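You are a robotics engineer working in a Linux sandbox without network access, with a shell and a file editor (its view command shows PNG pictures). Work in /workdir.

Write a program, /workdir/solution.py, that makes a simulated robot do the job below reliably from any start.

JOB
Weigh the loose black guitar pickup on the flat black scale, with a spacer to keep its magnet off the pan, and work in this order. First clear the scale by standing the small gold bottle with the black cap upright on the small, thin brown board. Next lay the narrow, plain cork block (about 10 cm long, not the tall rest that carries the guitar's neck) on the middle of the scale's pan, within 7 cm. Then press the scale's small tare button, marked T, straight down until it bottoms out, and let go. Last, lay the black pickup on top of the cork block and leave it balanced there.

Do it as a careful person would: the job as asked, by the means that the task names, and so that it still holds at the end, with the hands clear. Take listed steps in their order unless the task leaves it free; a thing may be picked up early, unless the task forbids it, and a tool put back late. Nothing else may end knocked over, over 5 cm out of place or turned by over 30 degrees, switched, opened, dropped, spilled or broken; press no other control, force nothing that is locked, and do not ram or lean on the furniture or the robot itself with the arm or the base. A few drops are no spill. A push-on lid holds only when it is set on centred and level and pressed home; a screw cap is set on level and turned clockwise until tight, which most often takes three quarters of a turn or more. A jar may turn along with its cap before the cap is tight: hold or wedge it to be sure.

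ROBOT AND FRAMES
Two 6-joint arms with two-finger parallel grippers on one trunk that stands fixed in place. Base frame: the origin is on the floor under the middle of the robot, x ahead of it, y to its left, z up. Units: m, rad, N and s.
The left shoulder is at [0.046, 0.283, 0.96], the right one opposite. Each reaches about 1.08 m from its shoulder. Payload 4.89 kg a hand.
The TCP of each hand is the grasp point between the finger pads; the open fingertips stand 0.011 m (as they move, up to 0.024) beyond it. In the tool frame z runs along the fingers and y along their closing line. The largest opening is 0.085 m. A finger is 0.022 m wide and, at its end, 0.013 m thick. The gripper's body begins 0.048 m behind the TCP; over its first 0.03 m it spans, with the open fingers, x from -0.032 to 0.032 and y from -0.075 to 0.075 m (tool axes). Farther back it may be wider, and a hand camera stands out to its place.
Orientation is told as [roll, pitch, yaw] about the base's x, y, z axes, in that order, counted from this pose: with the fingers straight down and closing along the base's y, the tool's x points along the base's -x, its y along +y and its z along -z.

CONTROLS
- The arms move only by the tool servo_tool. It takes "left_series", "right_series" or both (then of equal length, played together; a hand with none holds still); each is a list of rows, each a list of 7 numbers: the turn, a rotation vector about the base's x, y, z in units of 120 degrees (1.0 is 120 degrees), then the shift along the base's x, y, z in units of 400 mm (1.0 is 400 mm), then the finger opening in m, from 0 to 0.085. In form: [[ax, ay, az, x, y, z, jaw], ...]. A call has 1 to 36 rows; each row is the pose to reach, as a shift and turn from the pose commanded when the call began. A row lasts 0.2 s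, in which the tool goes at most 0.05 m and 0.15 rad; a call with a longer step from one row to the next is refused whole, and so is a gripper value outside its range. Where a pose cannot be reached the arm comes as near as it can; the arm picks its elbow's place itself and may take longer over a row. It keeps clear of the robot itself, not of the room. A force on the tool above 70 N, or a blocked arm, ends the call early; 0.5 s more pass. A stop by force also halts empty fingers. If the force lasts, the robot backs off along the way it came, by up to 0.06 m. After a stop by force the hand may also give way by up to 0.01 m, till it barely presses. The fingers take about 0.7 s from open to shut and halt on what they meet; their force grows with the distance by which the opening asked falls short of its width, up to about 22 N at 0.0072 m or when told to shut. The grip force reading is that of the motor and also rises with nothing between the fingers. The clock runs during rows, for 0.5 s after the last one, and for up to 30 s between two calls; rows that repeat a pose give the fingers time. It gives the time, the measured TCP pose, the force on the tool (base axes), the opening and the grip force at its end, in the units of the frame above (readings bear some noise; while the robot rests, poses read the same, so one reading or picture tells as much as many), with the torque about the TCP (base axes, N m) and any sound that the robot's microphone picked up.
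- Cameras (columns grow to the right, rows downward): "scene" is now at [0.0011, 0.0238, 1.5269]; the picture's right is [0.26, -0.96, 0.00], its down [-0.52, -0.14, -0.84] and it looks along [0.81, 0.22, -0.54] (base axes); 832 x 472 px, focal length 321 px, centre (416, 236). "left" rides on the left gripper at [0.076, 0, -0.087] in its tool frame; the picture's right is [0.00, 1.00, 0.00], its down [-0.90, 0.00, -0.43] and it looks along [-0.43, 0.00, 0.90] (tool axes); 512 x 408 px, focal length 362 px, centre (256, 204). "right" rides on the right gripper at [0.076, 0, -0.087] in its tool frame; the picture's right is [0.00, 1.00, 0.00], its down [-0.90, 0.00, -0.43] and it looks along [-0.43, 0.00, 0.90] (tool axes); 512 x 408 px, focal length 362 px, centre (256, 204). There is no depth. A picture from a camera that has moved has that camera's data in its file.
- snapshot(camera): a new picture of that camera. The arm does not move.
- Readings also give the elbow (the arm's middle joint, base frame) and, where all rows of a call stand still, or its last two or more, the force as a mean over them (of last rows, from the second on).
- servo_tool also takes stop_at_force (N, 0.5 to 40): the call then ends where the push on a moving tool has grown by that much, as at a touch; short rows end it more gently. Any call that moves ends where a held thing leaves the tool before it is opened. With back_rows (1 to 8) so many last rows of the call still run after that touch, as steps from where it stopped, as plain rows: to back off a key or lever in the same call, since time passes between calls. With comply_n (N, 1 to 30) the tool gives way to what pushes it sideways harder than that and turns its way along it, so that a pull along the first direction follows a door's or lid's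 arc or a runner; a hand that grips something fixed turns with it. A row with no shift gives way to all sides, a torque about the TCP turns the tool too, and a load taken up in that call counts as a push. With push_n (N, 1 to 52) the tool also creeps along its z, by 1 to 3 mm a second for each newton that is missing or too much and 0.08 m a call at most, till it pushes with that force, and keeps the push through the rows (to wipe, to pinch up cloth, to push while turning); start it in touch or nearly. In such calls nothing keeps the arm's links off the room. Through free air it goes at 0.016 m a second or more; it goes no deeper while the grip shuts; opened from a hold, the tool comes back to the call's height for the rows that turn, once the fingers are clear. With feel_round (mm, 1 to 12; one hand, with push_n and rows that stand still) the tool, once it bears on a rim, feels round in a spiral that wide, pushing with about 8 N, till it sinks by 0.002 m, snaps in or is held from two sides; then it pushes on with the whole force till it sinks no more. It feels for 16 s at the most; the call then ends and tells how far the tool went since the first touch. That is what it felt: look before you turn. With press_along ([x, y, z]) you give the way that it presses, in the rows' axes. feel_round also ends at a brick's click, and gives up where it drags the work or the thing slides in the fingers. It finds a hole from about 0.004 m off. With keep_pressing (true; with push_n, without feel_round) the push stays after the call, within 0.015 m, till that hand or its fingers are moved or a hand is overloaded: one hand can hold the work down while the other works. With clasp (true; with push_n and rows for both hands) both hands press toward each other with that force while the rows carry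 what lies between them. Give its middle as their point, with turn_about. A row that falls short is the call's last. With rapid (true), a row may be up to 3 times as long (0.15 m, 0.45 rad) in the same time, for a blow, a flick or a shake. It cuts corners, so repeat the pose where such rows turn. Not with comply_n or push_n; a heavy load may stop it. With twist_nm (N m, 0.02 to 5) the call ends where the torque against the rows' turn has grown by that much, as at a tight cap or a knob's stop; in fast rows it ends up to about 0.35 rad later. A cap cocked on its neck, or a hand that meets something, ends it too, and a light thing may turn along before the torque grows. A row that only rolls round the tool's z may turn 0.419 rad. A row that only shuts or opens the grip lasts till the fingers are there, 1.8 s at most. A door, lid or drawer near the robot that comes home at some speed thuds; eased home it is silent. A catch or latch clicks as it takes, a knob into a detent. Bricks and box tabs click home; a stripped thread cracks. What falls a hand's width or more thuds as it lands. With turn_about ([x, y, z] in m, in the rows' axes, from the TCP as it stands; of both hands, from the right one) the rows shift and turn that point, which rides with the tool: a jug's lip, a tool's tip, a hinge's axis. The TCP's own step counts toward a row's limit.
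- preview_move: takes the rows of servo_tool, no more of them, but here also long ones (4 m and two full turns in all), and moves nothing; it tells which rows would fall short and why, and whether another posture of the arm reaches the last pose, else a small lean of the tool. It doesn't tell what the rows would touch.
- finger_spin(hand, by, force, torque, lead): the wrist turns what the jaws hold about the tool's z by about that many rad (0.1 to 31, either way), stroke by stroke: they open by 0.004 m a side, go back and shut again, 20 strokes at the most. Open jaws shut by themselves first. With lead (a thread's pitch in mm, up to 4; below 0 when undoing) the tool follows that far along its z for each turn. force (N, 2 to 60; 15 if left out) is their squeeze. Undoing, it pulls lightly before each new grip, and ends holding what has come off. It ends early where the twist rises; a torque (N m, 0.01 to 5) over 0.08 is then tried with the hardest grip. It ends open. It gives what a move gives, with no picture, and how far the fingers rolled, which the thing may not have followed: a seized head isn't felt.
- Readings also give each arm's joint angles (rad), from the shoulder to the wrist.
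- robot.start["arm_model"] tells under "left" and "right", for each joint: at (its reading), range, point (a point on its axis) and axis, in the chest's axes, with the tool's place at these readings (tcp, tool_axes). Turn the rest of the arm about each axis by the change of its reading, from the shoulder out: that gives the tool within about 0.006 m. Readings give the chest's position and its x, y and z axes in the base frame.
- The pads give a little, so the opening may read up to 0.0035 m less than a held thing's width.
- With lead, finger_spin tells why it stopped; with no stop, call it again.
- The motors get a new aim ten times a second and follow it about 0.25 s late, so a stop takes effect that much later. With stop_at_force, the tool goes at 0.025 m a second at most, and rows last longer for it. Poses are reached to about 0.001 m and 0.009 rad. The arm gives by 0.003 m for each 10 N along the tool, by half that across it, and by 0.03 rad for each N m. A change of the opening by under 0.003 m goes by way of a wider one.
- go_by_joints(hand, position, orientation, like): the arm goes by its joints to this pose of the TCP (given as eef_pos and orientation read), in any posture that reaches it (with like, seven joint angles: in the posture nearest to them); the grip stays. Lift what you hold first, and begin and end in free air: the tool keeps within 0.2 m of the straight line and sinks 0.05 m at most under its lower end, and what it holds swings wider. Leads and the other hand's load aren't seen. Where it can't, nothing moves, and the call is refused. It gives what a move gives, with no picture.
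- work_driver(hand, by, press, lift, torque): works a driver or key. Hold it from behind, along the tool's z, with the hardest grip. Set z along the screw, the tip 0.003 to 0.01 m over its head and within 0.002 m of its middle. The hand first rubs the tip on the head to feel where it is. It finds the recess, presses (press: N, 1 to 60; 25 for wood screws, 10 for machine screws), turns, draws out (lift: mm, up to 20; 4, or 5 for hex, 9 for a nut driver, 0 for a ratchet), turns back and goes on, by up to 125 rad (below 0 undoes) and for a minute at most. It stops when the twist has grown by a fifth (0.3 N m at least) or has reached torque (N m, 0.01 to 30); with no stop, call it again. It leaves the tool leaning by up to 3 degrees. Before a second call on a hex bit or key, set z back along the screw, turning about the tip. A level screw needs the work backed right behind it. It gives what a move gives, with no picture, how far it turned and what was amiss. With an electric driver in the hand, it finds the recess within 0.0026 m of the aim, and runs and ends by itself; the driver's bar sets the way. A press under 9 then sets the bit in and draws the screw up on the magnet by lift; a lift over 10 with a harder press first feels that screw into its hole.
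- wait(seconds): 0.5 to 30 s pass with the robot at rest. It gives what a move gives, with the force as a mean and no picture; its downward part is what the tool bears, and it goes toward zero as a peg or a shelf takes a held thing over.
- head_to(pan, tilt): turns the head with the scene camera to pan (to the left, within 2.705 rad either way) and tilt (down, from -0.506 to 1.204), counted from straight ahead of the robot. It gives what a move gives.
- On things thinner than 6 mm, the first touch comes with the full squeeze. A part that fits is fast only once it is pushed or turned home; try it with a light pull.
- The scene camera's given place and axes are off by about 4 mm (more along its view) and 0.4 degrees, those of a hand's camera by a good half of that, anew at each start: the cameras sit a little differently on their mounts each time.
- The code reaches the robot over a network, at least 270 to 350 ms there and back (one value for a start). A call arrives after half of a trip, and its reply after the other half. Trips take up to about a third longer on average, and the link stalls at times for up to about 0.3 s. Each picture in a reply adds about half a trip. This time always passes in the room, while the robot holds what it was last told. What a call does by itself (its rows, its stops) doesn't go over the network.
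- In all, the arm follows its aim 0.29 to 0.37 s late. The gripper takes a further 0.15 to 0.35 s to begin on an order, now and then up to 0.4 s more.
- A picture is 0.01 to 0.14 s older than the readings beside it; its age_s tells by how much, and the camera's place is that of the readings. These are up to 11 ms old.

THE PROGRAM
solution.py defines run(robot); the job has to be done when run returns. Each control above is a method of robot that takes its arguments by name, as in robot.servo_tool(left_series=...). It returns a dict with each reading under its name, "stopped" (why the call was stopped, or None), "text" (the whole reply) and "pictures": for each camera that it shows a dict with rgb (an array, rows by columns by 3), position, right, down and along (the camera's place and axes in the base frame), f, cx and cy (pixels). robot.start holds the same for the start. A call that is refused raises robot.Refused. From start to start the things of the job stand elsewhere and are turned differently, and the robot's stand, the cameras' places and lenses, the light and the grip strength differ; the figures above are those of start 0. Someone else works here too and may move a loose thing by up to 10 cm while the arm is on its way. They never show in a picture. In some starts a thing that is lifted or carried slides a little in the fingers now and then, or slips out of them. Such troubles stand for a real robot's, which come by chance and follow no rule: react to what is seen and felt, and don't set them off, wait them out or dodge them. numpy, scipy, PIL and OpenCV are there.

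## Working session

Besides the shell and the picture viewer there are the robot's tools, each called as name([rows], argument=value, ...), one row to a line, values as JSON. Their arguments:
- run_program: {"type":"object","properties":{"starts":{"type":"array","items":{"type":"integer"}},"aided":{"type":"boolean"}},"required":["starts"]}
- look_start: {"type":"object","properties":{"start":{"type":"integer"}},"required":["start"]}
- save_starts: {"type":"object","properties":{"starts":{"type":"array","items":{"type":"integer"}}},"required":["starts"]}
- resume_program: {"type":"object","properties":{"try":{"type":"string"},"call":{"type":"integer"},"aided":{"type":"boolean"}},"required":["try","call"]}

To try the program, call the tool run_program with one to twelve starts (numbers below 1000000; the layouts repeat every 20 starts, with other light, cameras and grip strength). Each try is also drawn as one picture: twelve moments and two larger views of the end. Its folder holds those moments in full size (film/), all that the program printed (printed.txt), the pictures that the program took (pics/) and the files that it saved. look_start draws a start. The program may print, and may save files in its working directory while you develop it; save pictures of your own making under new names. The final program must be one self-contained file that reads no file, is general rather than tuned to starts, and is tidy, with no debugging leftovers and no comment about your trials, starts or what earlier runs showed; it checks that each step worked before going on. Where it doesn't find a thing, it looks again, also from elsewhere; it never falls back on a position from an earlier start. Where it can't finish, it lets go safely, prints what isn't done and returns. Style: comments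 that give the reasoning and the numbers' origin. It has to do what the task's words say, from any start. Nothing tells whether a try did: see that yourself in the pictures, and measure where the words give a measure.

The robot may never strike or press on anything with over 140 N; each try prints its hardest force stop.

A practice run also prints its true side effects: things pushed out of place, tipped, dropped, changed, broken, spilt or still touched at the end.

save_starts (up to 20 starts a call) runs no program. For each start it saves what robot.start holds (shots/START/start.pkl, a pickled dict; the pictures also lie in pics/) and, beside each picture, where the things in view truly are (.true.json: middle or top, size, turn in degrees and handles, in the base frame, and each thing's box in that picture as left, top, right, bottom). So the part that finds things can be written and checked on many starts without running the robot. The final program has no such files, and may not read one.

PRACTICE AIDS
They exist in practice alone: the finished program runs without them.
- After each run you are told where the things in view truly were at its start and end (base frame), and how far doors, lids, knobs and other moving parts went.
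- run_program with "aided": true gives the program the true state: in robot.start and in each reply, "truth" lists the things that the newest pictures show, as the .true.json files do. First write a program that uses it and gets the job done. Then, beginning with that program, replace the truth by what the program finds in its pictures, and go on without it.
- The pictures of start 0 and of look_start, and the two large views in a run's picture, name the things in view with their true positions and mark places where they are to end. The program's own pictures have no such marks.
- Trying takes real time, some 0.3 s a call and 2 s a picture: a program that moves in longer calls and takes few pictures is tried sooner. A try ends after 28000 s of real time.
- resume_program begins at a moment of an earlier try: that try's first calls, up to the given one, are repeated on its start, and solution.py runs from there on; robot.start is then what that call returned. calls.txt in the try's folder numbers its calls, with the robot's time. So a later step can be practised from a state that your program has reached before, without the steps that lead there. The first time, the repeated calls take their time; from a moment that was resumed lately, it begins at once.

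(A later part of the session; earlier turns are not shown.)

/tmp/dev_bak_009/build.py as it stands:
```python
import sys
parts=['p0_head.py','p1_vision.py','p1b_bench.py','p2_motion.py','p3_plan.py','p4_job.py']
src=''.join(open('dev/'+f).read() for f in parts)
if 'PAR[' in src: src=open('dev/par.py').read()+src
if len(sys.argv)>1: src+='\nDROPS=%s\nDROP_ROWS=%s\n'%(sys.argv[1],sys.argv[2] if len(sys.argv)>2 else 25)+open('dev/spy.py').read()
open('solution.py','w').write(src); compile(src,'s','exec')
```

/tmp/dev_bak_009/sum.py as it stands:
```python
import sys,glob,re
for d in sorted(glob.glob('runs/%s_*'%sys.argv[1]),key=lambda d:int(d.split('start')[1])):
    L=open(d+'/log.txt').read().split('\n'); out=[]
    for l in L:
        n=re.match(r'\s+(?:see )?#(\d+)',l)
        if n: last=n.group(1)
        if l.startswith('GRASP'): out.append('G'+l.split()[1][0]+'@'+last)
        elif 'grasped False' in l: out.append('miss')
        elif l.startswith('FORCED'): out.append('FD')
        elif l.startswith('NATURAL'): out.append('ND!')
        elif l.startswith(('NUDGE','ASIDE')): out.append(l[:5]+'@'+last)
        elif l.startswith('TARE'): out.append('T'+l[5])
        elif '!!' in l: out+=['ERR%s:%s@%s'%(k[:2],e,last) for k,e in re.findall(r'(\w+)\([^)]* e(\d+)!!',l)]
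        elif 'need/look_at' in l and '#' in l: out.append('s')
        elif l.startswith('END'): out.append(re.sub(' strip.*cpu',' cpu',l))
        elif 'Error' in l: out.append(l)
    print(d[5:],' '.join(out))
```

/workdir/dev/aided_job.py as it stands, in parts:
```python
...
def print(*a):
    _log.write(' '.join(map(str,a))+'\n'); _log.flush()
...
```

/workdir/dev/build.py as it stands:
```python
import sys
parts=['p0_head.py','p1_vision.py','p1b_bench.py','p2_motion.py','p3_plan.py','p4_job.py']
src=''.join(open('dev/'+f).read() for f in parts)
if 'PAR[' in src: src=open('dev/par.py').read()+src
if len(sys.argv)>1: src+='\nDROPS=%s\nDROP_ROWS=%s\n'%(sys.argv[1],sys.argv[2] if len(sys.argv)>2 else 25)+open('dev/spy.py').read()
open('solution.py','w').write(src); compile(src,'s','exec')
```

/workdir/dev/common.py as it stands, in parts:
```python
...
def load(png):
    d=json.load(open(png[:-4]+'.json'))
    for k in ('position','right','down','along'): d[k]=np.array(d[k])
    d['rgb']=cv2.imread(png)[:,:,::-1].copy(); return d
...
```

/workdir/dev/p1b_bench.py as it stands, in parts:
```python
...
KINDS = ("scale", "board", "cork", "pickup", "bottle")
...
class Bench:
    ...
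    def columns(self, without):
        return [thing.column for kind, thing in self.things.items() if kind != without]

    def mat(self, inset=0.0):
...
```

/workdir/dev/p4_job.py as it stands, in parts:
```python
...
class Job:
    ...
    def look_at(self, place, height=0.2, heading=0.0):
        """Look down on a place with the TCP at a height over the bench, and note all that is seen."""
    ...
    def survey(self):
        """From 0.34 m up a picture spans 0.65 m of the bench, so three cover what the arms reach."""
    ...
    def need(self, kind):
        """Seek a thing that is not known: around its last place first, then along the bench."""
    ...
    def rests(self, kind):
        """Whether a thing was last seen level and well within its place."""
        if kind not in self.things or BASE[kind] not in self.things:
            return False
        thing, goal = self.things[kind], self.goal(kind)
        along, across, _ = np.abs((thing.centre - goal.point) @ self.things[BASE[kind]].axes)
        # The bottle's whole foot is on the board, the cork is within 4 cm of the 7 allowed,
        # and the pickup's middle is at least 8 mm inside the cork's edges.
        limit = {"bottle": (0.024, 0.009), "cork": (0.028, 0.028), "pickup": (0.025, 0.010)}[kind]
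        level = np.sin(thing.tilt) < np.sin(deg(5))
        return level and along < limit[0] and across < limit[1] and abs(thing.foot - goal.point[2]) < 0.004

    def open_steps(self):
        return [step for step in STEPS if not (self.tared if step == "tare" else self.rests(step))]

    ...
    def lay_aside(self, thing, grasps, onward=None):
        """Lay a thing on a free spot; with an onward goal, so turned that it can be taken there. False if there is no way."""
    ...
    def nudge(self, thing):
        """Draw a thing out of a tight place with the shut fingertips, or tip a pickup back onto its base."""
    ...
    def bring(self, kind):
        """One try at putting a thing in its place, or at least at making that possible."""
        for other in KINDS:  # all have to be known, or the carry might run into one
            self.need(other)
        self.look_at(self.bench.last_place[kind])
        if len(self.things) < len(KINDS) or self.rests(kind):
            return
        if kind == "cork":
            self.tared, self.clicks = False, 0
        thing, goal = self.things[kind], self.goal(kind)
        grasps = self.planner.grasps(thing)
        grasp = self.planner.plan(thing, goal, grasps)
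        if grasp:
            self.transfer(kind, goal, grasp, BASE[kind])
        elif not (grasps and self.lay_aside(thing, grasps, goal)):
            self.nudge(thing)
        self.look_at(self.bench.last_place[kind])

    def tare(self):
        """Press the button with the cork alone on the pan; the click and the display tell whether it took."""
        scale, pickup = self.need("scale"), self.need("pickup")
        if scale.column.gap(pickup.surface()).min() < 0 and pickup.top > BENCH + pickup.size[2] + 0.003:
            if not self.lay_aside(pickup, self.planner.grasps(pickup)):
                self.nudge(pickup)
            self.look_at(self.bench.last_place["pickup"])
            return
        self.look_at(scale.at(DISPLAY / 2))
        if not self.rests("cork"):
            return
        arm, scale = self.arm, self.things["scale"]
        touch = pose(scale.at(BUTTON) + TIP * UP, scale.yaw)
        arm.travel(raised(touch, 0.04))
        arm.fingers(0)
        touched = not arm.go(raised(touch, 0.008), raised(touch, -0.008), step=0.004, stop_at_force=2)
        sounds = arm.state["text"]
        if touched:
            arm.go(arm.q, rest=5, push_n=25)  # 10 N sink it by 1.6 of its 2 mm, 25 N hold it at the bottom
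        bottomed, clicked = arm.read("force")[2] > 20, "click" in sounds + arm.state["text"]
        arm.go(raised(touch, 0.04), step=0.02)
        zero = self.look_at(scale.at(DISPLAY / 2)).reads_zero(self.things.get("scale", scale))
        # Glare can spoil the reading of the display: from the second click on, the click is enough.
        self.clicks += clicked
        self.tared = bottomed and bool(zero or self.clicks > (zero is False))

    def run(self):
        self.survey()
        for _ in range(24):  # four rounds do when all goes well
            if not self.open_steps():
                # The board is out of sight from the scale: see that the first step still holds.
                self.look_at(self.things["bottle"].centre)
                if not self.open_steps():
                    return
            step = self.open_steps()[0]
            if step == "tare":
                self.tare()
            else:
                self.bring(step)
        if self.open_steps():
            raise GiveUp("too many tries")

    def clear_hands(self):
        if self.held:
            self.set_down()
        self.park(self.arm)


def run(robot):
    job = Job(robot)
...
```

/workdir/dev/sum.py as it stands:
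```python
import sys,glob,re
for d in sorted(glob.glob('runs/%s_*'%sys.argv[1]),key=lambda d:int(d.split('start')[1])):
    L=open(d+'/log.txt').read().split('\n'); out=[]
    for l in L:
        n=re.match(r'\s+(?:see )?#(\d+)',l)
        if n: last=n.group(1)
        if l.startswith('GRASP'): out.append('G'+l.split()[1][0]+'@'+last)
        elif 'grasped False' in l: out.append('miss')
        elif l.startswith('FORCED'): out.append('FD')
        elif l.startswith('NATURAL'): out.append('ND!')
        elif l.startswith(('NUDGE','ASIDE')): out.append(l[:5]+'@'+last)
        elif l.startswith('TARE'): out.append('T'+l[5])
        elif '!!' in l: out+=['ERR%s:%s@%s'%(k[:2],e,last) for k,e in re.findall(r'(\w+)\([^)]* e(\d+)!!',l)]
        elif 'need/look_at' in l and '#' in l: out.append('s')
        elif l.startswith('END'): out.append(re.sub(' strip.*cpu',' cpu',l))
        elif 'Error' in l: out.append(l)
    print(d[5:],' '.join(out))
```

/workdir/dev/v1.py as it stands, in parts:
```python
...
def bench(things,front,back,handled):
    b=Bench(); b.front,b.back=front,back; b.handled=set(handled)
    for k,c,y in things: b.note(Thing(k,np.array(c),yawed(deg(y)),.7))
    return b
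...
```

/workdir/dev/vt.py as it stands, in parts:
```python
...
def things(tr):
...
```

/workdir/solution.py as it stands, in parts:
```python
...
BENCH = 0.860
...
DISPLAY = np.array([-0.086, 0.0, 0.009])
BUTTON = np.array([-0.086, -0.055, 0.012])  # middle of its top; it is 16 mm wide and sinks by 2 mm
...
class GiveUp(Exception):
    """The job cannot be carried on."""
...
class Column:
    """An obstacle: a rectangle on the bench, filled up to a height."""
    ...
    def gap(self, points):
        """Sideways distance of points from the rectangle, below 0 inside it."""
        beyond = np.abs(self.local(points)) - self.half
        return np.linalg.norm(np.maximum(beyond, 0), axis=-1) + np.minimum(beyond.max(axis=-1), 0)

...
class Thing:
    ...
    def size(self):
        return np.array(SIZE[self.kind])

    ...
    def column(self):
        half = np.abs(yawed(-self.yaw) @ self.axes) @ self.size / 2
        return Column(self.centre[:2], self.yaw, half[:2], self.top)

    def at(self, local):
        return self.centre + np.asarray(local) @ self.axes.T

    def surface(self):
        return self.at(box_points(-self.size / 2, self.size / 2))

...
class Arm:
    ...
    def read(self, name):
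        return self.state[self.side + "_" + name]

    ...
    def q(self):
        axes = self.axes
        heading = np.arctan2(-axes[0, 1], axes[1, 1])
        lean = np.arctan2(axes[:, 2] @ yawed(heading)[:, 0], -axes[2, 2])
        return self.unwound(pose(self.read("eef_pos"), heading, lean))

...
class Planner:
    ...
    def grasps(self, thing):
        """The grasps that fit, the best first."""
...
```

run_program(starts=[48,55,56,57,58,59,36,37], aided=true)

```text
start 48: the program ran to its end; ended at 213 s after 86 calls; force stops 0; side effects: none; picture: runs/010_start48/film.png
truly, at the start (base frame, m): gold touch-up bottle middle [0.778, 0.0, 0.909], turned -90.0 degrees; fibreboard offcut middle [0.805, 0.311, 0.863], turned -3.0 degrees; cork block middle [0.776, 0.186, 0.879], turned -1.0 degrees; parts scale pan top [0.778, 0.0, 0.878], turned -90.0 degrees; parts scale tare button middle [0.674, -0.055, 0.879], slid to -0.0 (shut 0.0, open 0.002); black spare pickup middle [0.808, -0.336, 0.87], turned 57.0 degrees; gold touch-up bottle cap middle [0.778, 0.0, 0.94], turned -90.0 degrees
truly, at the end (base frame, m): gold touch-up bottle middle [0.806, 0.313, 0.897], turned -88.0 degrees; fibreboard offcut middle [0.805, 0.311, 0.863], turned -3.0 degrees; cork block middle [0.776, 0.003, 0.897], turned -91.0 degrees; parts scale pan top [0.778, 0.0, 0.878], turned -90.0 degrees; black spare pickup middle [0.77, 0.001, 0.926], turned 89.0 degrees; gold touch-up bottle cap middle [0.806, 0.313, 0.928], turned -88.0 degrees
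truly, parts that move: parts scale tare button slides from 0 (shut) to 2 (open) mm: -0 at the start, -0 to 2 on the way, -0 at the end; spare pot's shaft turns from 0 (shut) to 300 (open) degrees: 0 at the start, 0 to 0 on the way, 0 at the end; pickup selector switch turns from -22 (shut) to 22 (open) degrees: -0 at the start, -0 to -0 on the way, -0 at the end; bass thumbwheel turns from 0 (shut) to 360 (open) degrees: 0 at the start, 0 to 0 on the way, 0 at the end; tailpiece turns from 0 (shut) to 110 (open) degrees: -0 at the start, -0 to -0 on the way, -0 at the end; top tool chest drawer slides from 0 (shut) to 375 (open) mm: 0 at the start, 0 to 0 on the way, 0 at the end; neck volume knob turns from 0 (shut) to 300 (open) degrees: 0 at the start, 0 to 0 on the way, 0 at the end; neck tone knob turns from 0 (shut) to 300 (open) degrees: 0 at the start, 0 to 0 on the way, 0 at the end
Done: bottle on the board, cork on the pan, scale tared, pickup on the cork.

start 55: the program ran to its end; ended at 201 s after 80 calls; force stops 0; side effects: none; picture: runs/010_start55/film.png
truly, at the start (base frame, m): gold touch-up bottle middle [0.728, -0.05, 0.909], turned -90.0 degrees; fibreboard offcut middle [0.735, 0.259, 0.863], turned -140.0 degrees; cork block middle [0.657, 0.126, 0.879], turned -88.0 degrees; parts scale pan top [0.728, -0.05, 0.878], turned -90.0 degrees; parts scale tare button middle [0.624, -0.105, 0.879], slid to -0.0 (shut 0.0, open 0.002); black spare pickup middle [0.756, -0.458, 0.87], turned 45.0 degrees; gold touch-up bottle cap middle [0.728, -0.05, 0.94], turned -90.0 degrees; parts scale middle [0.71, -0.05, 0.869], turned -90.0 degrees
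truly, at the end (base frame, m): gold touch-up bottle middle [0.737, 0.262, 0.897], turned -89.0 degrees; fibreboard offcut middle [0.735, 0.259, 0.863], turned -140.0 degrees; cork block middle [0.732, -0.057, 0.897], turned -91.0 degrees; parts scale pan top [0.728, -0.05, 0.878], turned -90.0 degrees; black spare pickup middle [0.733, -0.063, 0.926], turned 88.0 degrees; gold touch-up bottle cap middle [0.737, 0.262, 0.928], turned -89.0 degrees
truly, parts that move: parts scale tare button slides from 0 (shut) to 2 (open) mm: -0 at the start, -0 to 2 on the way, -0 at the end; pickup selector switch turns from -22 (shut) to 22 (open) degrees: -0 at the start, -0 to -0 on the way, -0 at the end; bass thumbwheel turns from 0 (shut) to 360 (open) degrees: 0 at the start, 0 to 0 on the way, 0 at the end; tailpiece turns from 0 (shut) to 110 (open) degrees: -0 at the start, -0 to -0 on the way, -0 at the end; top tool chest drawer slides from 0 (shut) to 375 (open) mm: 0 at the start, 0 to 0 on the way, 0 at the end; neck volume knob turns from 0 (shut) to 300 (open) degrees: 0 at the start, 0 to 0 on the way, 0 at the end; neck tone knob turns from 0 (shut) to 300 (open) degrees: 0 at the start, 0 to 0 on the way, 0 at the end; second tool chest drawer slides from 0 (shut) to 375 (open) mm: 0 at the start, 0 to 0 on the way, 0 at the end
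Done: bottle on the board, cork on the pan, scale tared, pickup on the cork.

start 56: the program ran to its end; ended at 182 s after 80 calls; force stops 0; side effects: none; picture: runs/010_start56/film.png
truly, at the start (base frame, m): gold touch-up bottle middle [0.728, -0.05, 0.909], turned -90.0 degrees; fibreboard offcut middle [0.745, 0.277, 0.863], turned 113.0 degrees; cork block middle [0.689, 0.127, 0.879], turned -68.0 degrees; parts scale pan top [0.728, -0.05, 0.878], turned -90.0 degrees; parts scale tare button middle [0.624, -0.105, 0.879], slid to -0.0 (shut 0.0, open 0.002); black spare pickup middle [0.744, -0.41, 0.87], turned 85.0 degrees; gold touch-up bottle cap middle [0.728, -0.05, 0.94], turned -90.0 degrees; parts scale middle [0.71, -0.05, 0.869], turned -90.0 degrees; soldering iron cord middle [0.96, -0.325, 0.868]; soldering iron middle [0.991, -0.185, 0.904], turned 0.0 degrees
truly, at the end (base frame, m): gold touch-up bottle middle [0.749, 0.274, 0.897], turned -78.0 degrees; fibreboard offcut middle [0.745, 0.277, 0.863], turned 113.0 degrees; cork block middle [0.727, -0.052, 0.897], turned -89.0 degrees; parts scale pan top [0.728, -0.05, 0.878], turned -90.0 degrees; parts scale tare button middle [0.624, -0.105, 0.879], slid to -0.0 (shut 0.0, open 0.002); black spare pickup middle [0.734, -0.054, 0.926], turned 91.0 degrees; gold touch-up bottle cap middle [0.749, 0.274, 0.928], turned -78.0 degrees
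truly, parts that move: parts scale tare button slides from 0 (shut) to 2 (open) mm: -0 at the start, -0 to 2 on the way, -0 at the end; pickup selector switch turns from -22 (shut) to 22 (open) degrees: -0 at the start, -0 to -0 on the way, -0 at the end; bass thumbwheel turns from 0 (shut) to 360 (open) degrees: 0 at the start, 0 to 0 on the way, 0 at the end; tailpiece turns from 0 (shut) to 110 (open) degrees: -0 at the start, -0 to -0 on the way, -0 at the end; top tool chest drawer slides from 0 (shut) to 375 (open) mm: 0 at the start, 0 to 0 on the way, 0 at the end; neck volume knob turns from 0 (shut) to 300 (open) degrees: 0 at the start, 0 to 0 on the way, 0 at the end; neck tone knob turns from 0 (shut) to 300 (open) degrees: 0 at the start, 0 to 0 on the way, 0 at the end; second tool chest drawer slides from 0 (shut) to 375 (open) mm: 0 at the start, 0 to 0 on the way, 0 at the end
Done: bottle on the board, cork on the pan, scale tared, pickup on the cork.

start 57: the program ran to its end; ended at 193 s after 80 calls; force stops 0; side effects: none; picture: runs/010_start57/film.png
truly, at the start (base frame, m): gold touch-up bottle middle [0.728, 0.0, 0.909], turned -90.0 degrees; fibreboard offcut middle [0.755, 0.548, 0.863], turned -52.0 degrees; cork block middle [0.631, 0.261, 0.879], turned 141.0 degrees; parts scale pan top [0.728, 0.0, 0.878], turned -90.0 degrees; parts scale tare button middle [0.624, -0.055, 0.879], slid to -0.0 (shut 0.0, open 0.002); black spare pickup middle [0.705, -0.444, 0.87], turned -112.0 degrees; gold touch-up bottle cap middle [0.728, 0.0, 0.94], turned -90.0 degrees; parts scale middle [0.71, 0.0, 0.869], turned -90.0 degrees
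truly, at the end (base frame, m): gold touch-up bottle middle [0.76, 0.55, 0.897], turned -94.0 degrees; fibreboard offcut middle [0.755, 0.548, 0.863], turned -52.0 degrees; cork block middle [0.728, 0.0, 0.897], turned 91.0 degrees; parts scale pan top [0.728, 0.0, 0.878], turned -90.0 degrees; black spare pickup middle [0.738, 0.0, 0.926], turned -87.0 degrees; gold touch-up bottle cap middle [0.76, 0.55, 0.928], turned -94.0 degrees
truly, parts that move: parts scale tare button slides from 0 (shut) to 2 (open) mm: -0 at the start, -0 to 2 on the way, -0 at the end; pickup selector switch turns from -22 (shut) to 22 (open) degrees: -0 at the start, -0 to -0 on the way, -0 at the end; bass thumbwheel turns from 0 (shut) to 360 (open) degrees: 0 at the start, 0 to 0 on the way, 0 at the end; tailpiece turns from 0 (shut) to 110 (open) degrees: -0 at the start, -0 to -0 on the way, -0 at the end; top tool chest drawer slides from 0 (shut) to 375 (open) mm: 0 at the start, 0 to 0 on the way, 0 at the end; neck volume knob turns from 0 (shut) to 300 (open) degrees: 0 at the start, 0 to 0 on the way, 0 at the end; second tool chest drawer slides from 0 (shut) to 375 (open) mm: 0 at the start, 0 to 0 on the way, 0 at the end; heat dial turns from 0 (shut) to 180 (open) degrees: 0 at the start, 0 to 0 on the way, 0 at the end
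Done: bottle on the board, cork on the pan, scale tared, pickup on the cork.

start 58: the program ran to its end; ended at 218 s after 89 calls; force stops 0; side effects: none; picture: runs/010_start58/film.png
truly, at the start (base frame, m): gold touch-up bottle middle [0.728, -0.05, 0.909], turned -90.0 degrees; fibreboard offcut middle [0.668, 0.292, 0.863], turned 14.0 degrees; cork block middle [0.729, 0.4, 0.879], turned -155.0 degrees; parts scale pan top [0.728, -0.05, 0.878], turned -90.0 degrees; parts scale tare button middle [0.624, -0.105, 0.879], slid to -0.0 (shut 0.0, open 0.002); black spare pickup middle [0.612, -0.478, 0.87], turned -107.0 degrees; gold touch-up bottle cap middle [0.728, -0.05, 0.94], turned -90.0 degrees; parts scale middle [0.71, -0.05, 0.869], turned -90.0 degrees; green battery middle [0.86, 0.015, 0.887], turned -90.0 degrees
truly, at the end (base frame, m): gold touch-up bottle middle [0.67, 0.294, 0.897], turned -75.0 degrees; fibreboard offcut middle [0.668, 0.292, 0.863], turned 14.0 degrees; cork block middle [0.734, -0.047, 0.897], turned -86.0 degrees; parts scale pan top [0.728, -0.05, 0.878], turned -90.0 degrees; black spare pickup middle [0.734, -0.048, 0.926], turned -86.0 degrees; gold touch-up bottle cap middle [0.67, 0.294, 0.928], turned -75.0 degrees
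truly, parts that move: parts scale tare button slides from 0 (shut) to 2 (open) mm: -0 at the start, -0 to 2 on the way, -0 at the end; pickup selector switch turns from -22 (shut) to 22 (open) degrees: -0 at the start, -0 to -0 on the way, -0 at the end; bass thumbwheel turns from 0 (shut) to 360 (open) degrees: 0 at the start, 0 to 0 on the way, 0 at the end; tailpiece turns from 0 (shut) to 110 (open) degrees: -0 at the start, -0 to -0 on the way, -0 at the end; top tool chest drawer slides from 0 (shut) to 375 (open) mm: 0 at the start, 0 to 0 on the way, 0 at the end; neck volume knob turns from 0 (shut) to 300 (open) degrees: 0 at the start, 0 to 0 on the way, 0 at the end; second tool chest drawer slides from 0 (shut) to 375 (open) mm: 0 at the start, 0 to 0 on the way, 0 at the end; heat dial turns from 0 (shut) to 180 (open) degrees: 0 at the start, 0 to 0 on the way, 0 at the end
Done: bottle on the board, cork on the pan, scale tared, pickup on the cork.

start 59: the program ran to its end; ended at 220 s after 84 calls; force stops 0; side effects: none; picture: runs/010_start59/film.png
truly, at the start (base frame, m): gold touch-up bottle middle [0.778, -0.05, 0.909], turned -90.0 degrees; fibreboard offcut middle [0.739, 0.472, 0.863], turned 101.0 degrees; cork block middle [0.683, 0.218, 0.879], turned 136.0 degrees; parts scale pan top [0.778, -0.05, 0.878], turned -90.0 degrees; parts scale tare button middle [0.674, -0.105, 0.879], slid to -0.0 (shut 0.0, open 0.002); black spare pickup middle [0.702, -0.488, 0.87], turned 7.0 degrees; gold touch-up bottle cap middle [0.778, -0.05, 0.94], turned -90.0 degrees; parts scale middle [0.76, -0.05, 0.869], turned -90.0 degrees
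truly, at the end (base frame, m): gold touch-up bottle middle [0.739, 0.468, 0.897], turned -89.0 degrees; fibreboard offcut middle [0.739, 0.472, 0.863], turned 101.0 degrees; cork block middle [0.767, -0.053, 0.897], turned 91.0 degrees; parts scale pan top [0.778, -0.05, 0.878], turned -90.0 degrees; black spare pickup middle [0.762, -0.054, 0.926], turned 89.0 degrees; gold touch-up bottle cap middle [0.739, 0.468, 0.928], turned -89.0 degrees
truly, parts that move: parts scale tare button slides from 0 (shut) to 2 (open) mm: -0 at the start, -0 to 2 on the way, -0 at the end; pickup selector switch turns from -22 (shut) to 22 (open) degrees: -0 at the start, -0 to -0 on the way, -0 at the end; bass thumbwheel turns from 0 (shut) to 360 (open) degrees: 0 at the start, 0 to 0 on the way, 0 at the end; tailpiece turns from 0 (shut) to 110 (open) degrees: -0 at the start, -0 to -0 on the way, -0 at the end; top tool chest drawer slides from 0 (shut) to 375 (open) mm: 0 at the start, 0 to 0 on the way, 0 at the end; second tool chest drawer slides from 0 (shut) to 375 (open) mm: 0 at the start, 0 to 0 on the way, 0 at the end; spare pot's shaft turns from 0 (shut) to 300 (open) degrees: 0 at the start, 0 to 0 on the way, 0 at the end; third tool chest drawer slides from 0 (shut) to 375 (open) mm: 0 at the start, 0 to 0 on the way, 0 at the end
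Done: bottle on the board, cork on the pan, scale tared, pickup on the cork.

start 36: the program ran to its end; ended at 195 s after 89 calls; force stops 0; side effects: none; picture: runs/010_start36/film.png
truly, at the start (base frame, m): gold touch-up bottle middle [0.728, -0.05, 0.909], turned -90.0 degrees; fibreboard offcut middle [0.745, 0.277, 0.863], turned 113.0 degrees; cork block middle [0.689, 0.127, 0.879], turned -68.0 degrees; parts scale pan top [0.728, -0.05, 0.878], turned -90.0 degrees; parts scale tare button middle [0.624, -0.105, 0.879], slid to -0.0 (shut 0.0, open 0.002); black spare pickup middle [0.744, -0.41, 0.87], turned 85.0 degrees; gold touch-up bottle cap middle [0.728, -0.05, 0.94], turned -90.0 degrees; parts scale middle [0.71, -0.05, 0.869], turned -90.0 degrees
truly, at the end (base frame, m): gold touch-up bottle middle [0.746, 0.275, 0.897], turned -89.0 degrees; fibreboard offcut middle [0.745, 0.277, 0.863], turned 113.0 degrees; cork block middle [0.725, -0.054, 0.897], turned -90.0 degrees; parts scale pan top [0.728, -0.05, 0.878], turned -90.0 degrees; parts scale tare button middle [0.624, -0.105, 0.879], slid to -0.0 (shut 0.0, open 0.002); black spare pickup middle [0.731, -0.053, 0.926], turned 92.0 degrees; gold touch-up bottle cap middle [0.746, 0.275, 0.928], turned -89.0 degrees
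truly, parts that move: parts scale tare button slides from 0 (shut) to 2 (open) mm: -0 at the start, -0 to 2 on the way, -0 at the end; pickup selector switch turns from -22 (shut) to 22 (open) degrees: -0 at the start, -0 to -0 on the way, -0 at the end; bass thumbwheel turns from 0 (shut) to 360 (open) degrees: 0 at the start, 0 to 0 on the way, 0 at the end; tailpiece turns from 0 (shut) to 110 (open) degrees: -0 at the start, -0 to -0 on the way, -0 at the end; top tool chest drawer slides from 0 (shut) to 375 (open) mm: 0 at the start, 0 to 0 on the way, 0 at the end; neck volume knob turns from 0 (shut) to 300 (open) degrees: 0 at the start, 0 to 0 on the way, 0 at the end; neck tone knob turns from 0 (shut) to 300 (open) degrees: 0 at the start, 0 to 0 on the way, 0 at the end; second tool chest drawer slides from 0 (shut) to 375 (open) mm: 0 at the start, 0 to 0 on the way, 0 at the end
Done: bottle on the board, cork on the pan, scale tared, pickup on the cork.

start 37: the program ran to its end; ended at 202 s after 86 calls; force stops 0; side effects: none; picture: runs/010_start37/film.png
truly, at the start (base frame, m): gold touch-up bottle middle [0.728, 0.0, 0.909], turned -90.0 degrees; fibreboard offcut middle [0.755, 0.548, 0.863], turned -52.0 degrees; cork block middle [0.631, 0.261, 0.879], turned 141.0 degrees; parts scale pan top [0.728, 0.0, 0.878], turned -90.0 degrees; parts scale tare button middle [0.624, -0.055, 0.879], slid to -0.0 (shut 0.0, open 0.002); black spare pickup middle [0.705, -0.444, 0.87], turned -112.0 degrees; gold touch-up bottle cap middle [0.728, 0.0, 0.94], turned -90.0 degrees; parts scale middle [0.71, 0.0, 0.869], turned -90.0 degrees
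truly, at the end (base frame, m): gold touch-up bottle middle [0.758, 0.548, 0.897], turned -77.0 degrees; fibreboard offcut middle [0.755, 0.548, 0.863], turned -52.0 degrees; cork block middle [0.728, -0.002, 0.897], turned 90.0 degrees; parts scale pan top [0.728, 0.0, 0.878], turned -90.0 degrees; black spare pickup middle [0.733, 0.001, 0.926], turned -92.0 degrees; gold touch-up bottle cap middle [0.758, 0.548, 0.928], turned -77.0 degrees
truly, parts that move: parts scale tare button slides from 0 (shut) to 2 (open) mm: -0 at the start, -0 to 2 on the way, -0 at the end; pickup selector switch turns from -22 (shut) to 22 (open) degrees: -0 at the start, -0 to -0 on the way, -0 at the end; bass thumbwheel turns from 0 (shut) to 360 (open) degrees: 0 at the start, 0 to 0 on the way, 0 at the end; tailpiece turns from 0 (shut) to 110 (open) degrees: -0 at the start, -0 to -0 on the way, -0 at the end; top tool chest drawer slides from 0 (shut) to 375 (open) mm: 0 at the start, 0 to 0 on the way, 0 at the end; neck volume knob turns from 0 (shut) to 300 (open) degrees: 0 at the start, 0 to 0 on the way, 0 at the end; second tool chest drawer slides from 0 (shut) to 375 (open) mm: 0 at the start, 0 to 0 on the way, 0 at the end; soldering station switch turns from -20 (shut) to 20 (open) degrees: -20 at the start, -20 to -20 on the way, -20 at the end
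Done: bottle on the board, cork on the pan, scale tared, pickup on the cork.
```

```bash
cd /workdir; python3 dev/sum.py 010 | cut -c1-300; for s in 48 55 56 57 58 59 36 37; do echo == $s; awk '/FORCED DROP pickup/{f=1} f' runs/010_start$s/log.txt | grep "FORCED\|truth\|see\|GRASP\|NUDGE" | cut -c1-150 | head -9; done
```

```text
010_start36 Gb@10 Gc@25 TT Gp@50 FD NUDGE@63 Gp@72 END [] cpu 25
010_start37 Gb@10 Gc@25 TT Gp@50 miss Gp@56 FD Gp@69 END [] cpu 28
010_start48 Gb@10 Gc@25 TT Gp@50 FD s s s Gp@69 END [] cpu 36
010_start55 Gb@10 Gc@25 TT Gp@50 FD Gp@63 END [] cpu 39
010_start56 Gb@10 Gc@25 TT Gp@50 FD ND! Gp@63 END [] cpu 27
010_start57 Gb@10 Gc@25 TT Gp@50 FD Gp@63 END [] cpu 26
010_start58 Gb@10 Gc@25 TT Gp@50 FD NUDGE@63 Gp@72 END [] cpu 41
010_start59 Gb@10 Gc@25 TT Gp@50 FD s s Gp@67 END [] cpu 49
== 48
FORCED DROP pickup [0.793 0.001 0.931] -86
      truth pickup [0.852 0.004 0.888] 92.0 180
    see #61 cork(0.776 0.001 0.897 y-91 t0 s0.84 v1.0 e2) scale(0.761 -0.002 0.869 y-0 t0 s0.45 v0.8 e2) MISSING ['pickup']
    see #63 cork(0.777 0.001 0.897 y-91 t0 s0.86 v1.0 e2) scale(0.759 -0.002 0.869 y-0 t0 s0.57 v1.0 e2) MISSING ['pickup']
    see #65 cork(0.778 0.001 0.897 y-90 t0 s0.87 v1.0 e3) scale(0.763 -0.002 0.869 y-1 t0 s0.52 v0.8 e4) MISSING ['pickup']
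    see #67 pickup(0.853 0.003 0.888 y-88 t180 s0.57 v1.0 e1) cork(0.774 0.001 0.897 y-91 t0 s0.85 v1.0 e2) scale(0.759 -0.002 0.869 y0 t0 s0.73 v0.6 
    see #69 pickup(0.854 0.001 0.888 y-86 t180 s0.38 v1.0 e4) cork(0.777 0.000 0.897 y-91 t0 s0.85 v1.0 e3) scale(0.752 -0.002 0.869 y-0 t0 s0.61 v0.5
GRASP pickup right [ 0.857 -0.03   0.907] [94. 10.] 0.07 2.45 to [0.777 0.    0.916]
    see #71 pickup(0.856 0.006 0.888 y-90 t180 s0.74 v1.0 e5)
== 55
FORCED DROP pickup [ 0.701 -0.055  0.931] 96
      truth pickup [ 0.657 -0.064  0.888] 101.0 180
    see #61 pickup(0.662 -0.064 0.888 y-79 t180 s0.63 v1.0 e5) cork(0.736 -0.058 0.897 y90 t0 s0.87 v1.0 e4) scale(0.715 -0.051 0.869 y-1 t0 s0.69 v1.
    see #63 pickup(0.663 -0.064 0.888 y-81 t180 s0.48 v1.0 e6) cork(0.736 -0.059 0.897 y88 t0 s0.78 v1.0 e4) scale(0.716 -0.051 0.869 y-0 t0 s0.65 v1.
GRASP pickup left [ 0.658 -0.036  0.905] [-81.   0.] 0.07 1.18 to [ 0.736 -0.059  0.916]
    see #66 pickup(0.658 -0.066 0.888 y-79 t180 s0.39 v1.0 e2)
      truth pickup [ 0.673 -0.068  0.942] 93.0 177
    see #70 cork(0.736 -0.059 0.897 y88 t0 s0.78 v0.5 e4)
      truth pickup [ 0.738 -0.063  0.926] 88.0 180
== 56
FORCED DROP pickup [ 0.684 -0.15   0.904] -7
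      truth pickup [ 0.713 -0.281  0.87 ] 41.0 0
    see #61 pickup(0.712 -0.283 0.870 y41 t0 s0.77 v1.0 e2) cork(0.727 -0.055 0.897 y90 t0 s0.77 v0.9 e3) scale(0.711 -0.054 0.869 y-0 t0 s0.63 v0.6 e
    see #63 pickup(0.712 -0.283 0.870 y42 t0 s0.79 v1.0 e2) cork(0.727 -0.055 0.897 y90 t0 s0.77 v0.2 e3) scale(0.711 -0.054 0.869 y-0 t0 s0.63 v0.5 e
GRASP pickup right [ 0.712 -0.283  0.887] [42.  0.] 0.07 0.23 to [ 0.727 -0.055  0.916]
    see #65 pickup(0.714 -0.283 0.870 y42 t0 s0.82 v1.0 e2)
      truth pickup [ 0.728 -0.173  0.939] 88.0 6
    see #69 cork(0.727 -0.055 0.897 y90 t0 s0.77 v0.0 e3)
      truth pickup [ 0.729 -0.054  0.926] 91.0 0
== 57
FORCED DROP pickup [ 0.748 -0.002  0.931] 97
      truth pickup [ 0.795 -0.005  0.888] -90.0 180
    see #61 pickup(0.798 -0.004 0.888 y89 t180 s0.57 v1.0 e3) cork(0.732 0.001 0.897 y90 t0 s0.86 v1.0 e4) scale(0.710 0.001 0.869 y-0 t0 s0.57 v0.6 e
    see #63 pickup(0.799 -0.005 0.888 y90 t180 s0.71 v1.0 e4) cork(0.732 -0.000 0.897 y91 t0 s0.85 v1.0 e4) scale(0.710 0.001 0.869 y-0 t0 s0.57 v0.4 
GRASP pickup left [0.799 0.023 0.905] [-90.   0.] 0.052 2.76 to [ 0.732 -0.     0.916]
    see #66 pickup(0.796 -0.004 0.888 y88 t180 s0.46 v1.0 e2)
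      truth pickup [ 0.796 -0.005  0.942] -90.0 179
    see #70 cork(0.732 -0.000 0.897 y91 t0 s0.85 v0.5 e4)
      truth pickup [ 0.733 -0.     0.926] -87.0 180
== 58
FORCED DROP pickup [ 0.704 -0.056  0.931] 96
      truth cork [ 0.734 -0.047  0.897] -87.0 0
      truth pickup [ 0.697 -0.069  0.888] -86.0 0
    see #61 cork(0.738 -0.046 0.897 y92 t0 s0.70 v1.0 e4) scale(0.714 -0.049 0.869 y-0 t0 s0.83 v1.0 e4) pickup(0.700 -0.068 0.888 y94 t0 s0.52 v1.0 e
    see #63 pickup(0.700 -0.070 0.888 y96 t0 s0.42 v1.0 e3) cork(0.739 -0.046 0.897 y94 t0 s0.77 v0.7 e5) scale(0.714 -0.049 0.869 y-0 t0 s0.80 v0.9 e
NUDGE pickup(0.700 -0.070 0.888 y96 t0 s0.42 v1.0 e3)
      truth pickup [ 0.663 -0.089  0.888] -86.0 0
    see #70 pickup(0.666 -0.087 0.888 y94 t0 s0.63 v1.0 e3) cork(0.738 -0.047 0.897 y94 t0 s0.84 v1.0 e4) scale(0.715 -0.049 0.869 y-1 t0 s0.72 v0.8 e
    see #72 pickup(0.666 -0.086 0.888 y93 t0 s0.64 v1.0 e4) cork(0.738 -0.046 0.897 y95 t0 s0.81 v1.0 e4) scale(0.715 -0.049 0.869 y-1 t0 s0.73 v0.8 e
== 59
FORCED DROP pickup [ 0.803 -0.052  0.931] 90
      truth cork [ 0.767 -0.053  0.897] 91.0 0
      truth pickup [ 0.851 -0.049  0.888] 99.0 180
    see #61 cork(0.767 -0.056 0.897 y90 t0 s0.87 v1.0 e3) scale(0.766 -0.054 0.869 y0 t0 s0.48 v0.7 e7) MISSING ['pickup']
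    see #63 cork(0.767 -0.056 0.897 y91 t0 s0.90 v1.0 e3) scale(0.763 -0.054 0.869 y-1 t0 s0.63 v0.8 e5) MISSING ['pickup']
    see #65 pickup(0.853 -0.052 0.888 y-81 t180 s0.49 v1.0 e4) cork(0.769 -0.056 0.897 y91 t0 s0.88 v1.0 e3) scale(0.763 -0.054 0.869 y-1 t0 s0.63 v0.
    see #67 pickup(0.851 -0.052 0.888 y-82 t180 s0.46 v1.0 e3) cork(0.767 -0.056 0.897 y91 t0 s0.88 v1.0 e3) scale(0.763 -0.054 0.869 y-1 t0 s0.63 v0.
GRASP pickup right [ 0.847 -0.028  0.907] [98. 10.] 0.07 2.3 to [ 0.767 -0.056  0.916]
    see #69 pickup(0.854 -0.049 0.888 y-82 t180 s0.80 v1.0 e3)
== 36
FORCED DROP pickup [ 0.697 -0.152  0.897] -2
      truth pickup [ 0.702 -0.169  0.87 ] 4.0 0
    see #61 pickup(0.700 -0.169 0.870 y3 t0 s0.81 v1.0 e2) cork(0.724 -0.053 0.897 y90 t0 s0.81 v1.0 e2) scale(0.708 -0.049 0.869 y-0 t0 s0.79 v0.8 e2
    see #63 pickup(0.701 -0.169 0.870 y3 t0 s0.81 v1.0 e1) cork(0.724 -0.052 0.897 y91 t0 s0.82 v1.0 e2) scale(0.708 -0.048 0.869 y-0 t0 s0.68 v0.7 e2
NUDGE pickup(0.701 -0.169 0.870 y3 t0 s0.81 v1.0 e1)
      truth pickup [ 0.709 -0.192  0.87 ] 4.0 0
    see #70 pickup(0.707 -0.192 0.870 y3 t0 s0.83 v1.0 e2) cork(0.724 -0.053 0.897 y90 t0 s0.78 v0.9 e1) scale(0.708 -0.050 0.869 y-0 t0 s0.66 v0.6 e2
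    see #72 pickup(0.706 -0.192 0.870 y3 t0 s0.81 v1.0 e2) cork(0.724 -0.053 0.897 y90 t0 s0.79 v0.9 e1) scale(0.708 -0.050 0.869 y-0 t0 s0.65 v0.6 e2
GRASP pickup right [ 0.706 -0.192  0.887] [3. 0.] 0.07 0.52 to [ 0.724 -0.053  0.916]
== 37
FORCED DROP pickup [ 0.752 -0.008  0.931] 94
      truth pickup [ 0.791 -0.004  0.888] -78.0 180
    see #67 pickup(0.791 -0.001 0.888 y101 t180 s0.54 v1.0 e3) cork(0.728 0.001 0.897 y89 t0 s0.84 v1.0 e3) scale(0.713 0.003 0.869 y0 t0 s0.58 v0.6 e
    see #69 pickup(0.792 -0.001 0.888 y103 t180 s0.75 v1.0 e3) cork(0.728 0.001 0.897 y89 t0 s0.84 v1.0 e3) scale(0.713 0.003 0.869 y0 t0 s0.58 v0.4 e
GRASP pickup left [ 0.798 -0.029  0.905] [-77.   0.] 0.052 2.79 to [0.728 0.001 0.916]
    see #72 pickup(0.789 -0.004 0.888 y102 t180 s0.72 v1.0 e2)
      truth pickup [ 0.79  -0.003  0.943] -79.0 180
    see #76 cork(0.726 -0.002 0.897 y90 t0 s0.79 v0.8 e2)
      truth pickup [0.728 0.001 0.926] -92.0 180
```

```bash
cd /workdir; python3 - <<'EOF'
def sub(f,a,b):
    s=open(f).read(); assert s.count(a)==1,(f,a,s.count(a)); open(f,'w').write(s.replace(a,b))
f='dev/p1b_bench.py'
sub(f,'''        return [thing.column for kind, thing in self.things.items() if kind != without]
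''','''        """The obstacles on the strip: all things but one, and the tare button, which must not be brushed."""
        columns = [thing.column for kind, thing in self.things.items() if kind != without]
        if "scale" in self.things:
            button = self.things["scale"].at(BUTTON)
            columns.append(Column(button[:2], 0.0, np.array([0.008, 0.008]), button[2] + 0.002))
        return columns
''')
f='dev/p4_job.py'
sub(f,'''        scale, pickup = self.need("scale"), self.need("pickup")
        if scale.column.gap(pickup.surface()).min() < 0 and pickup.top > BENCH + pickup.size[2] + 0.003:
            if not self.lay_aside(pickup, self.planner.grasps(pickup)):
                self.nudge(pickup)
            self.look_at(self.bench.last_place["pickup"])
            return
        self.look_at(scale.at(DISPLAY / 2))
''','''        self.look_at(self.things["scale"].at(DISPLAY / 2))
''')
sub(f,'''        for other in KINDS:  # all have to be known, or the carry might run into one
            self.need(other)
        self.look_at(self.bench.last_place[kind])
        if len''','''        self.look_at(self.bench.last_place[kind])
        if len''')
sub(f,'''    def tare(self):
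''','''    def unload(self):
        """Take the pickup off the scale or the cork, so that an earlier step can be done again."""
        pickup = self.things["pickup"]
        if not self.lay_aside(pickup, self.planner.grasps(pickup)):
            self.nudge(pickup)
        self.look_at(self.bench.last_place["pickup"])

    def tare(self):
''')
sub(f,'''        if touched:
''','''        if touched and abs(arm.q[2] - touch[2]) < 0.006:  # else it has met something other than the button
''')
s=open(f).read()
i=s.index('    def run(self):'); j=s.index('    def clear_hands')
s=s[:i]+'''    def run(self):
        self.survey()
        for _ in range(24):  # five rounds do when all goes well
            for kind in KINDS:  # all have to be known, or a carry might run into one
                self.need(kind)
            if len(self.things) < len(KINDS):
                continue
            steps, pickup = self.open_steps(), self.things["pickup"]
            if not steps:
                # The board is out of sight from the scale: see that the first step still holds.
                self.look_at(self.things["bottle"].centre)
                if not self.open_steps():
                    return
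            elif steps[0] in ("cork", "tare") and pickup.top > BENCH + pickup.size[2] + 0.003:
                self.unload()
            elif steps[0] == "tare":
                self.tare()
            else:
                self.bring(steps[0])
        if self.open_steps():
            raise GiveUp("too many tries")

'''+s[j:]
s=s.replace('''the cork is within 4 cm of the 7 allowed''','''the cork is within 5 cm where 7 are allowed''').replace('"cork": (0.028, 0.028)','"cork": (0.035, 0.035)')
open(f,'w').write(s)
EOF
python3 dev/build.py; python3 -m pyflakes solution.py 2>&1 | head; awk 'length>120{print FILENAME":"FNR": "length": "$0}' dev/p[0-4]*_*.py | grep -v _old; wc solution.py
python3 - <<'EOF'
import pickle,numpy as np
s=pickle.load(open('/workdir/shots/0/start.pkl','rb'))
m=s['arm_model']['left']; P=np.array(m['point']); A=np.array(m['axis'])
print(P.round(4)); print(A.round(3)); print(m['tcp'])
def d(p,i): return np.linalg.norm(np.cross(p-P[i],A[i]))
print([ (i,round(d(P[i+1],i),4)) for i in range(6)])
EOF
```

```text
python3.13: No module named pyflakes
dev/p2_motion.py:29: 124:     rows = np.maximum(np.linalg.norm(legs[:, :3], axis=1) / step, np.linalg.norm(legs[:, 3:], axis=1) / min(0.13, 8 * step))
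dev/p3_plan.py:98: 124:         return 100 * max(0, 0.012 - room) + 30 * intrusion + 0.5 * abs(q[4]) + 0.15 * abs(roll) + 5 * max(0, stretch - 0.76)
dev/p3_plan.py:187: 125:             return min(0.035, (points + shift)[:, 0].min() - self.bench.front, *(c.gap(points + shift).min() for c in walls))
dev/p4_job.py:182: 126:         """Lay a thing on a free spot; with an onward goal, so turned that it can be taken there. False if there is no way."""
 1239  7869 62418 solution.py
[[0.06   0.42   0.    ]
 [0.046  0.2827 0.    ]
 [0.046  0.2827 0.    ]
 [0.0329 0.4157 0.4242]
 [0.42   0.3763 0.4719]
 [0.4072 0.25   0.4719]
 [0.5066 0.2399 0.3719]]
[[ 0.     0.    -1.   ]
 [ 0.101  0.995  0.   ]
 [ 0.     0.     0.   ]
 [ 0.101  0.995  0.   ]
 [-0.101 -0.995  0.   ]
 [ 0.995 -0.101 -0.   ]
 [ 0.     0.     1.   ]]
[0.5066, 0.2398, 0.2298]
[(0, np.float64(0.138)), (1, np.float64(0.0)), (2, np.float64(0.0)), (3, np.float64(0.392)), (4, np.float64(0.0)), (5, np.float64(0.1))]
```

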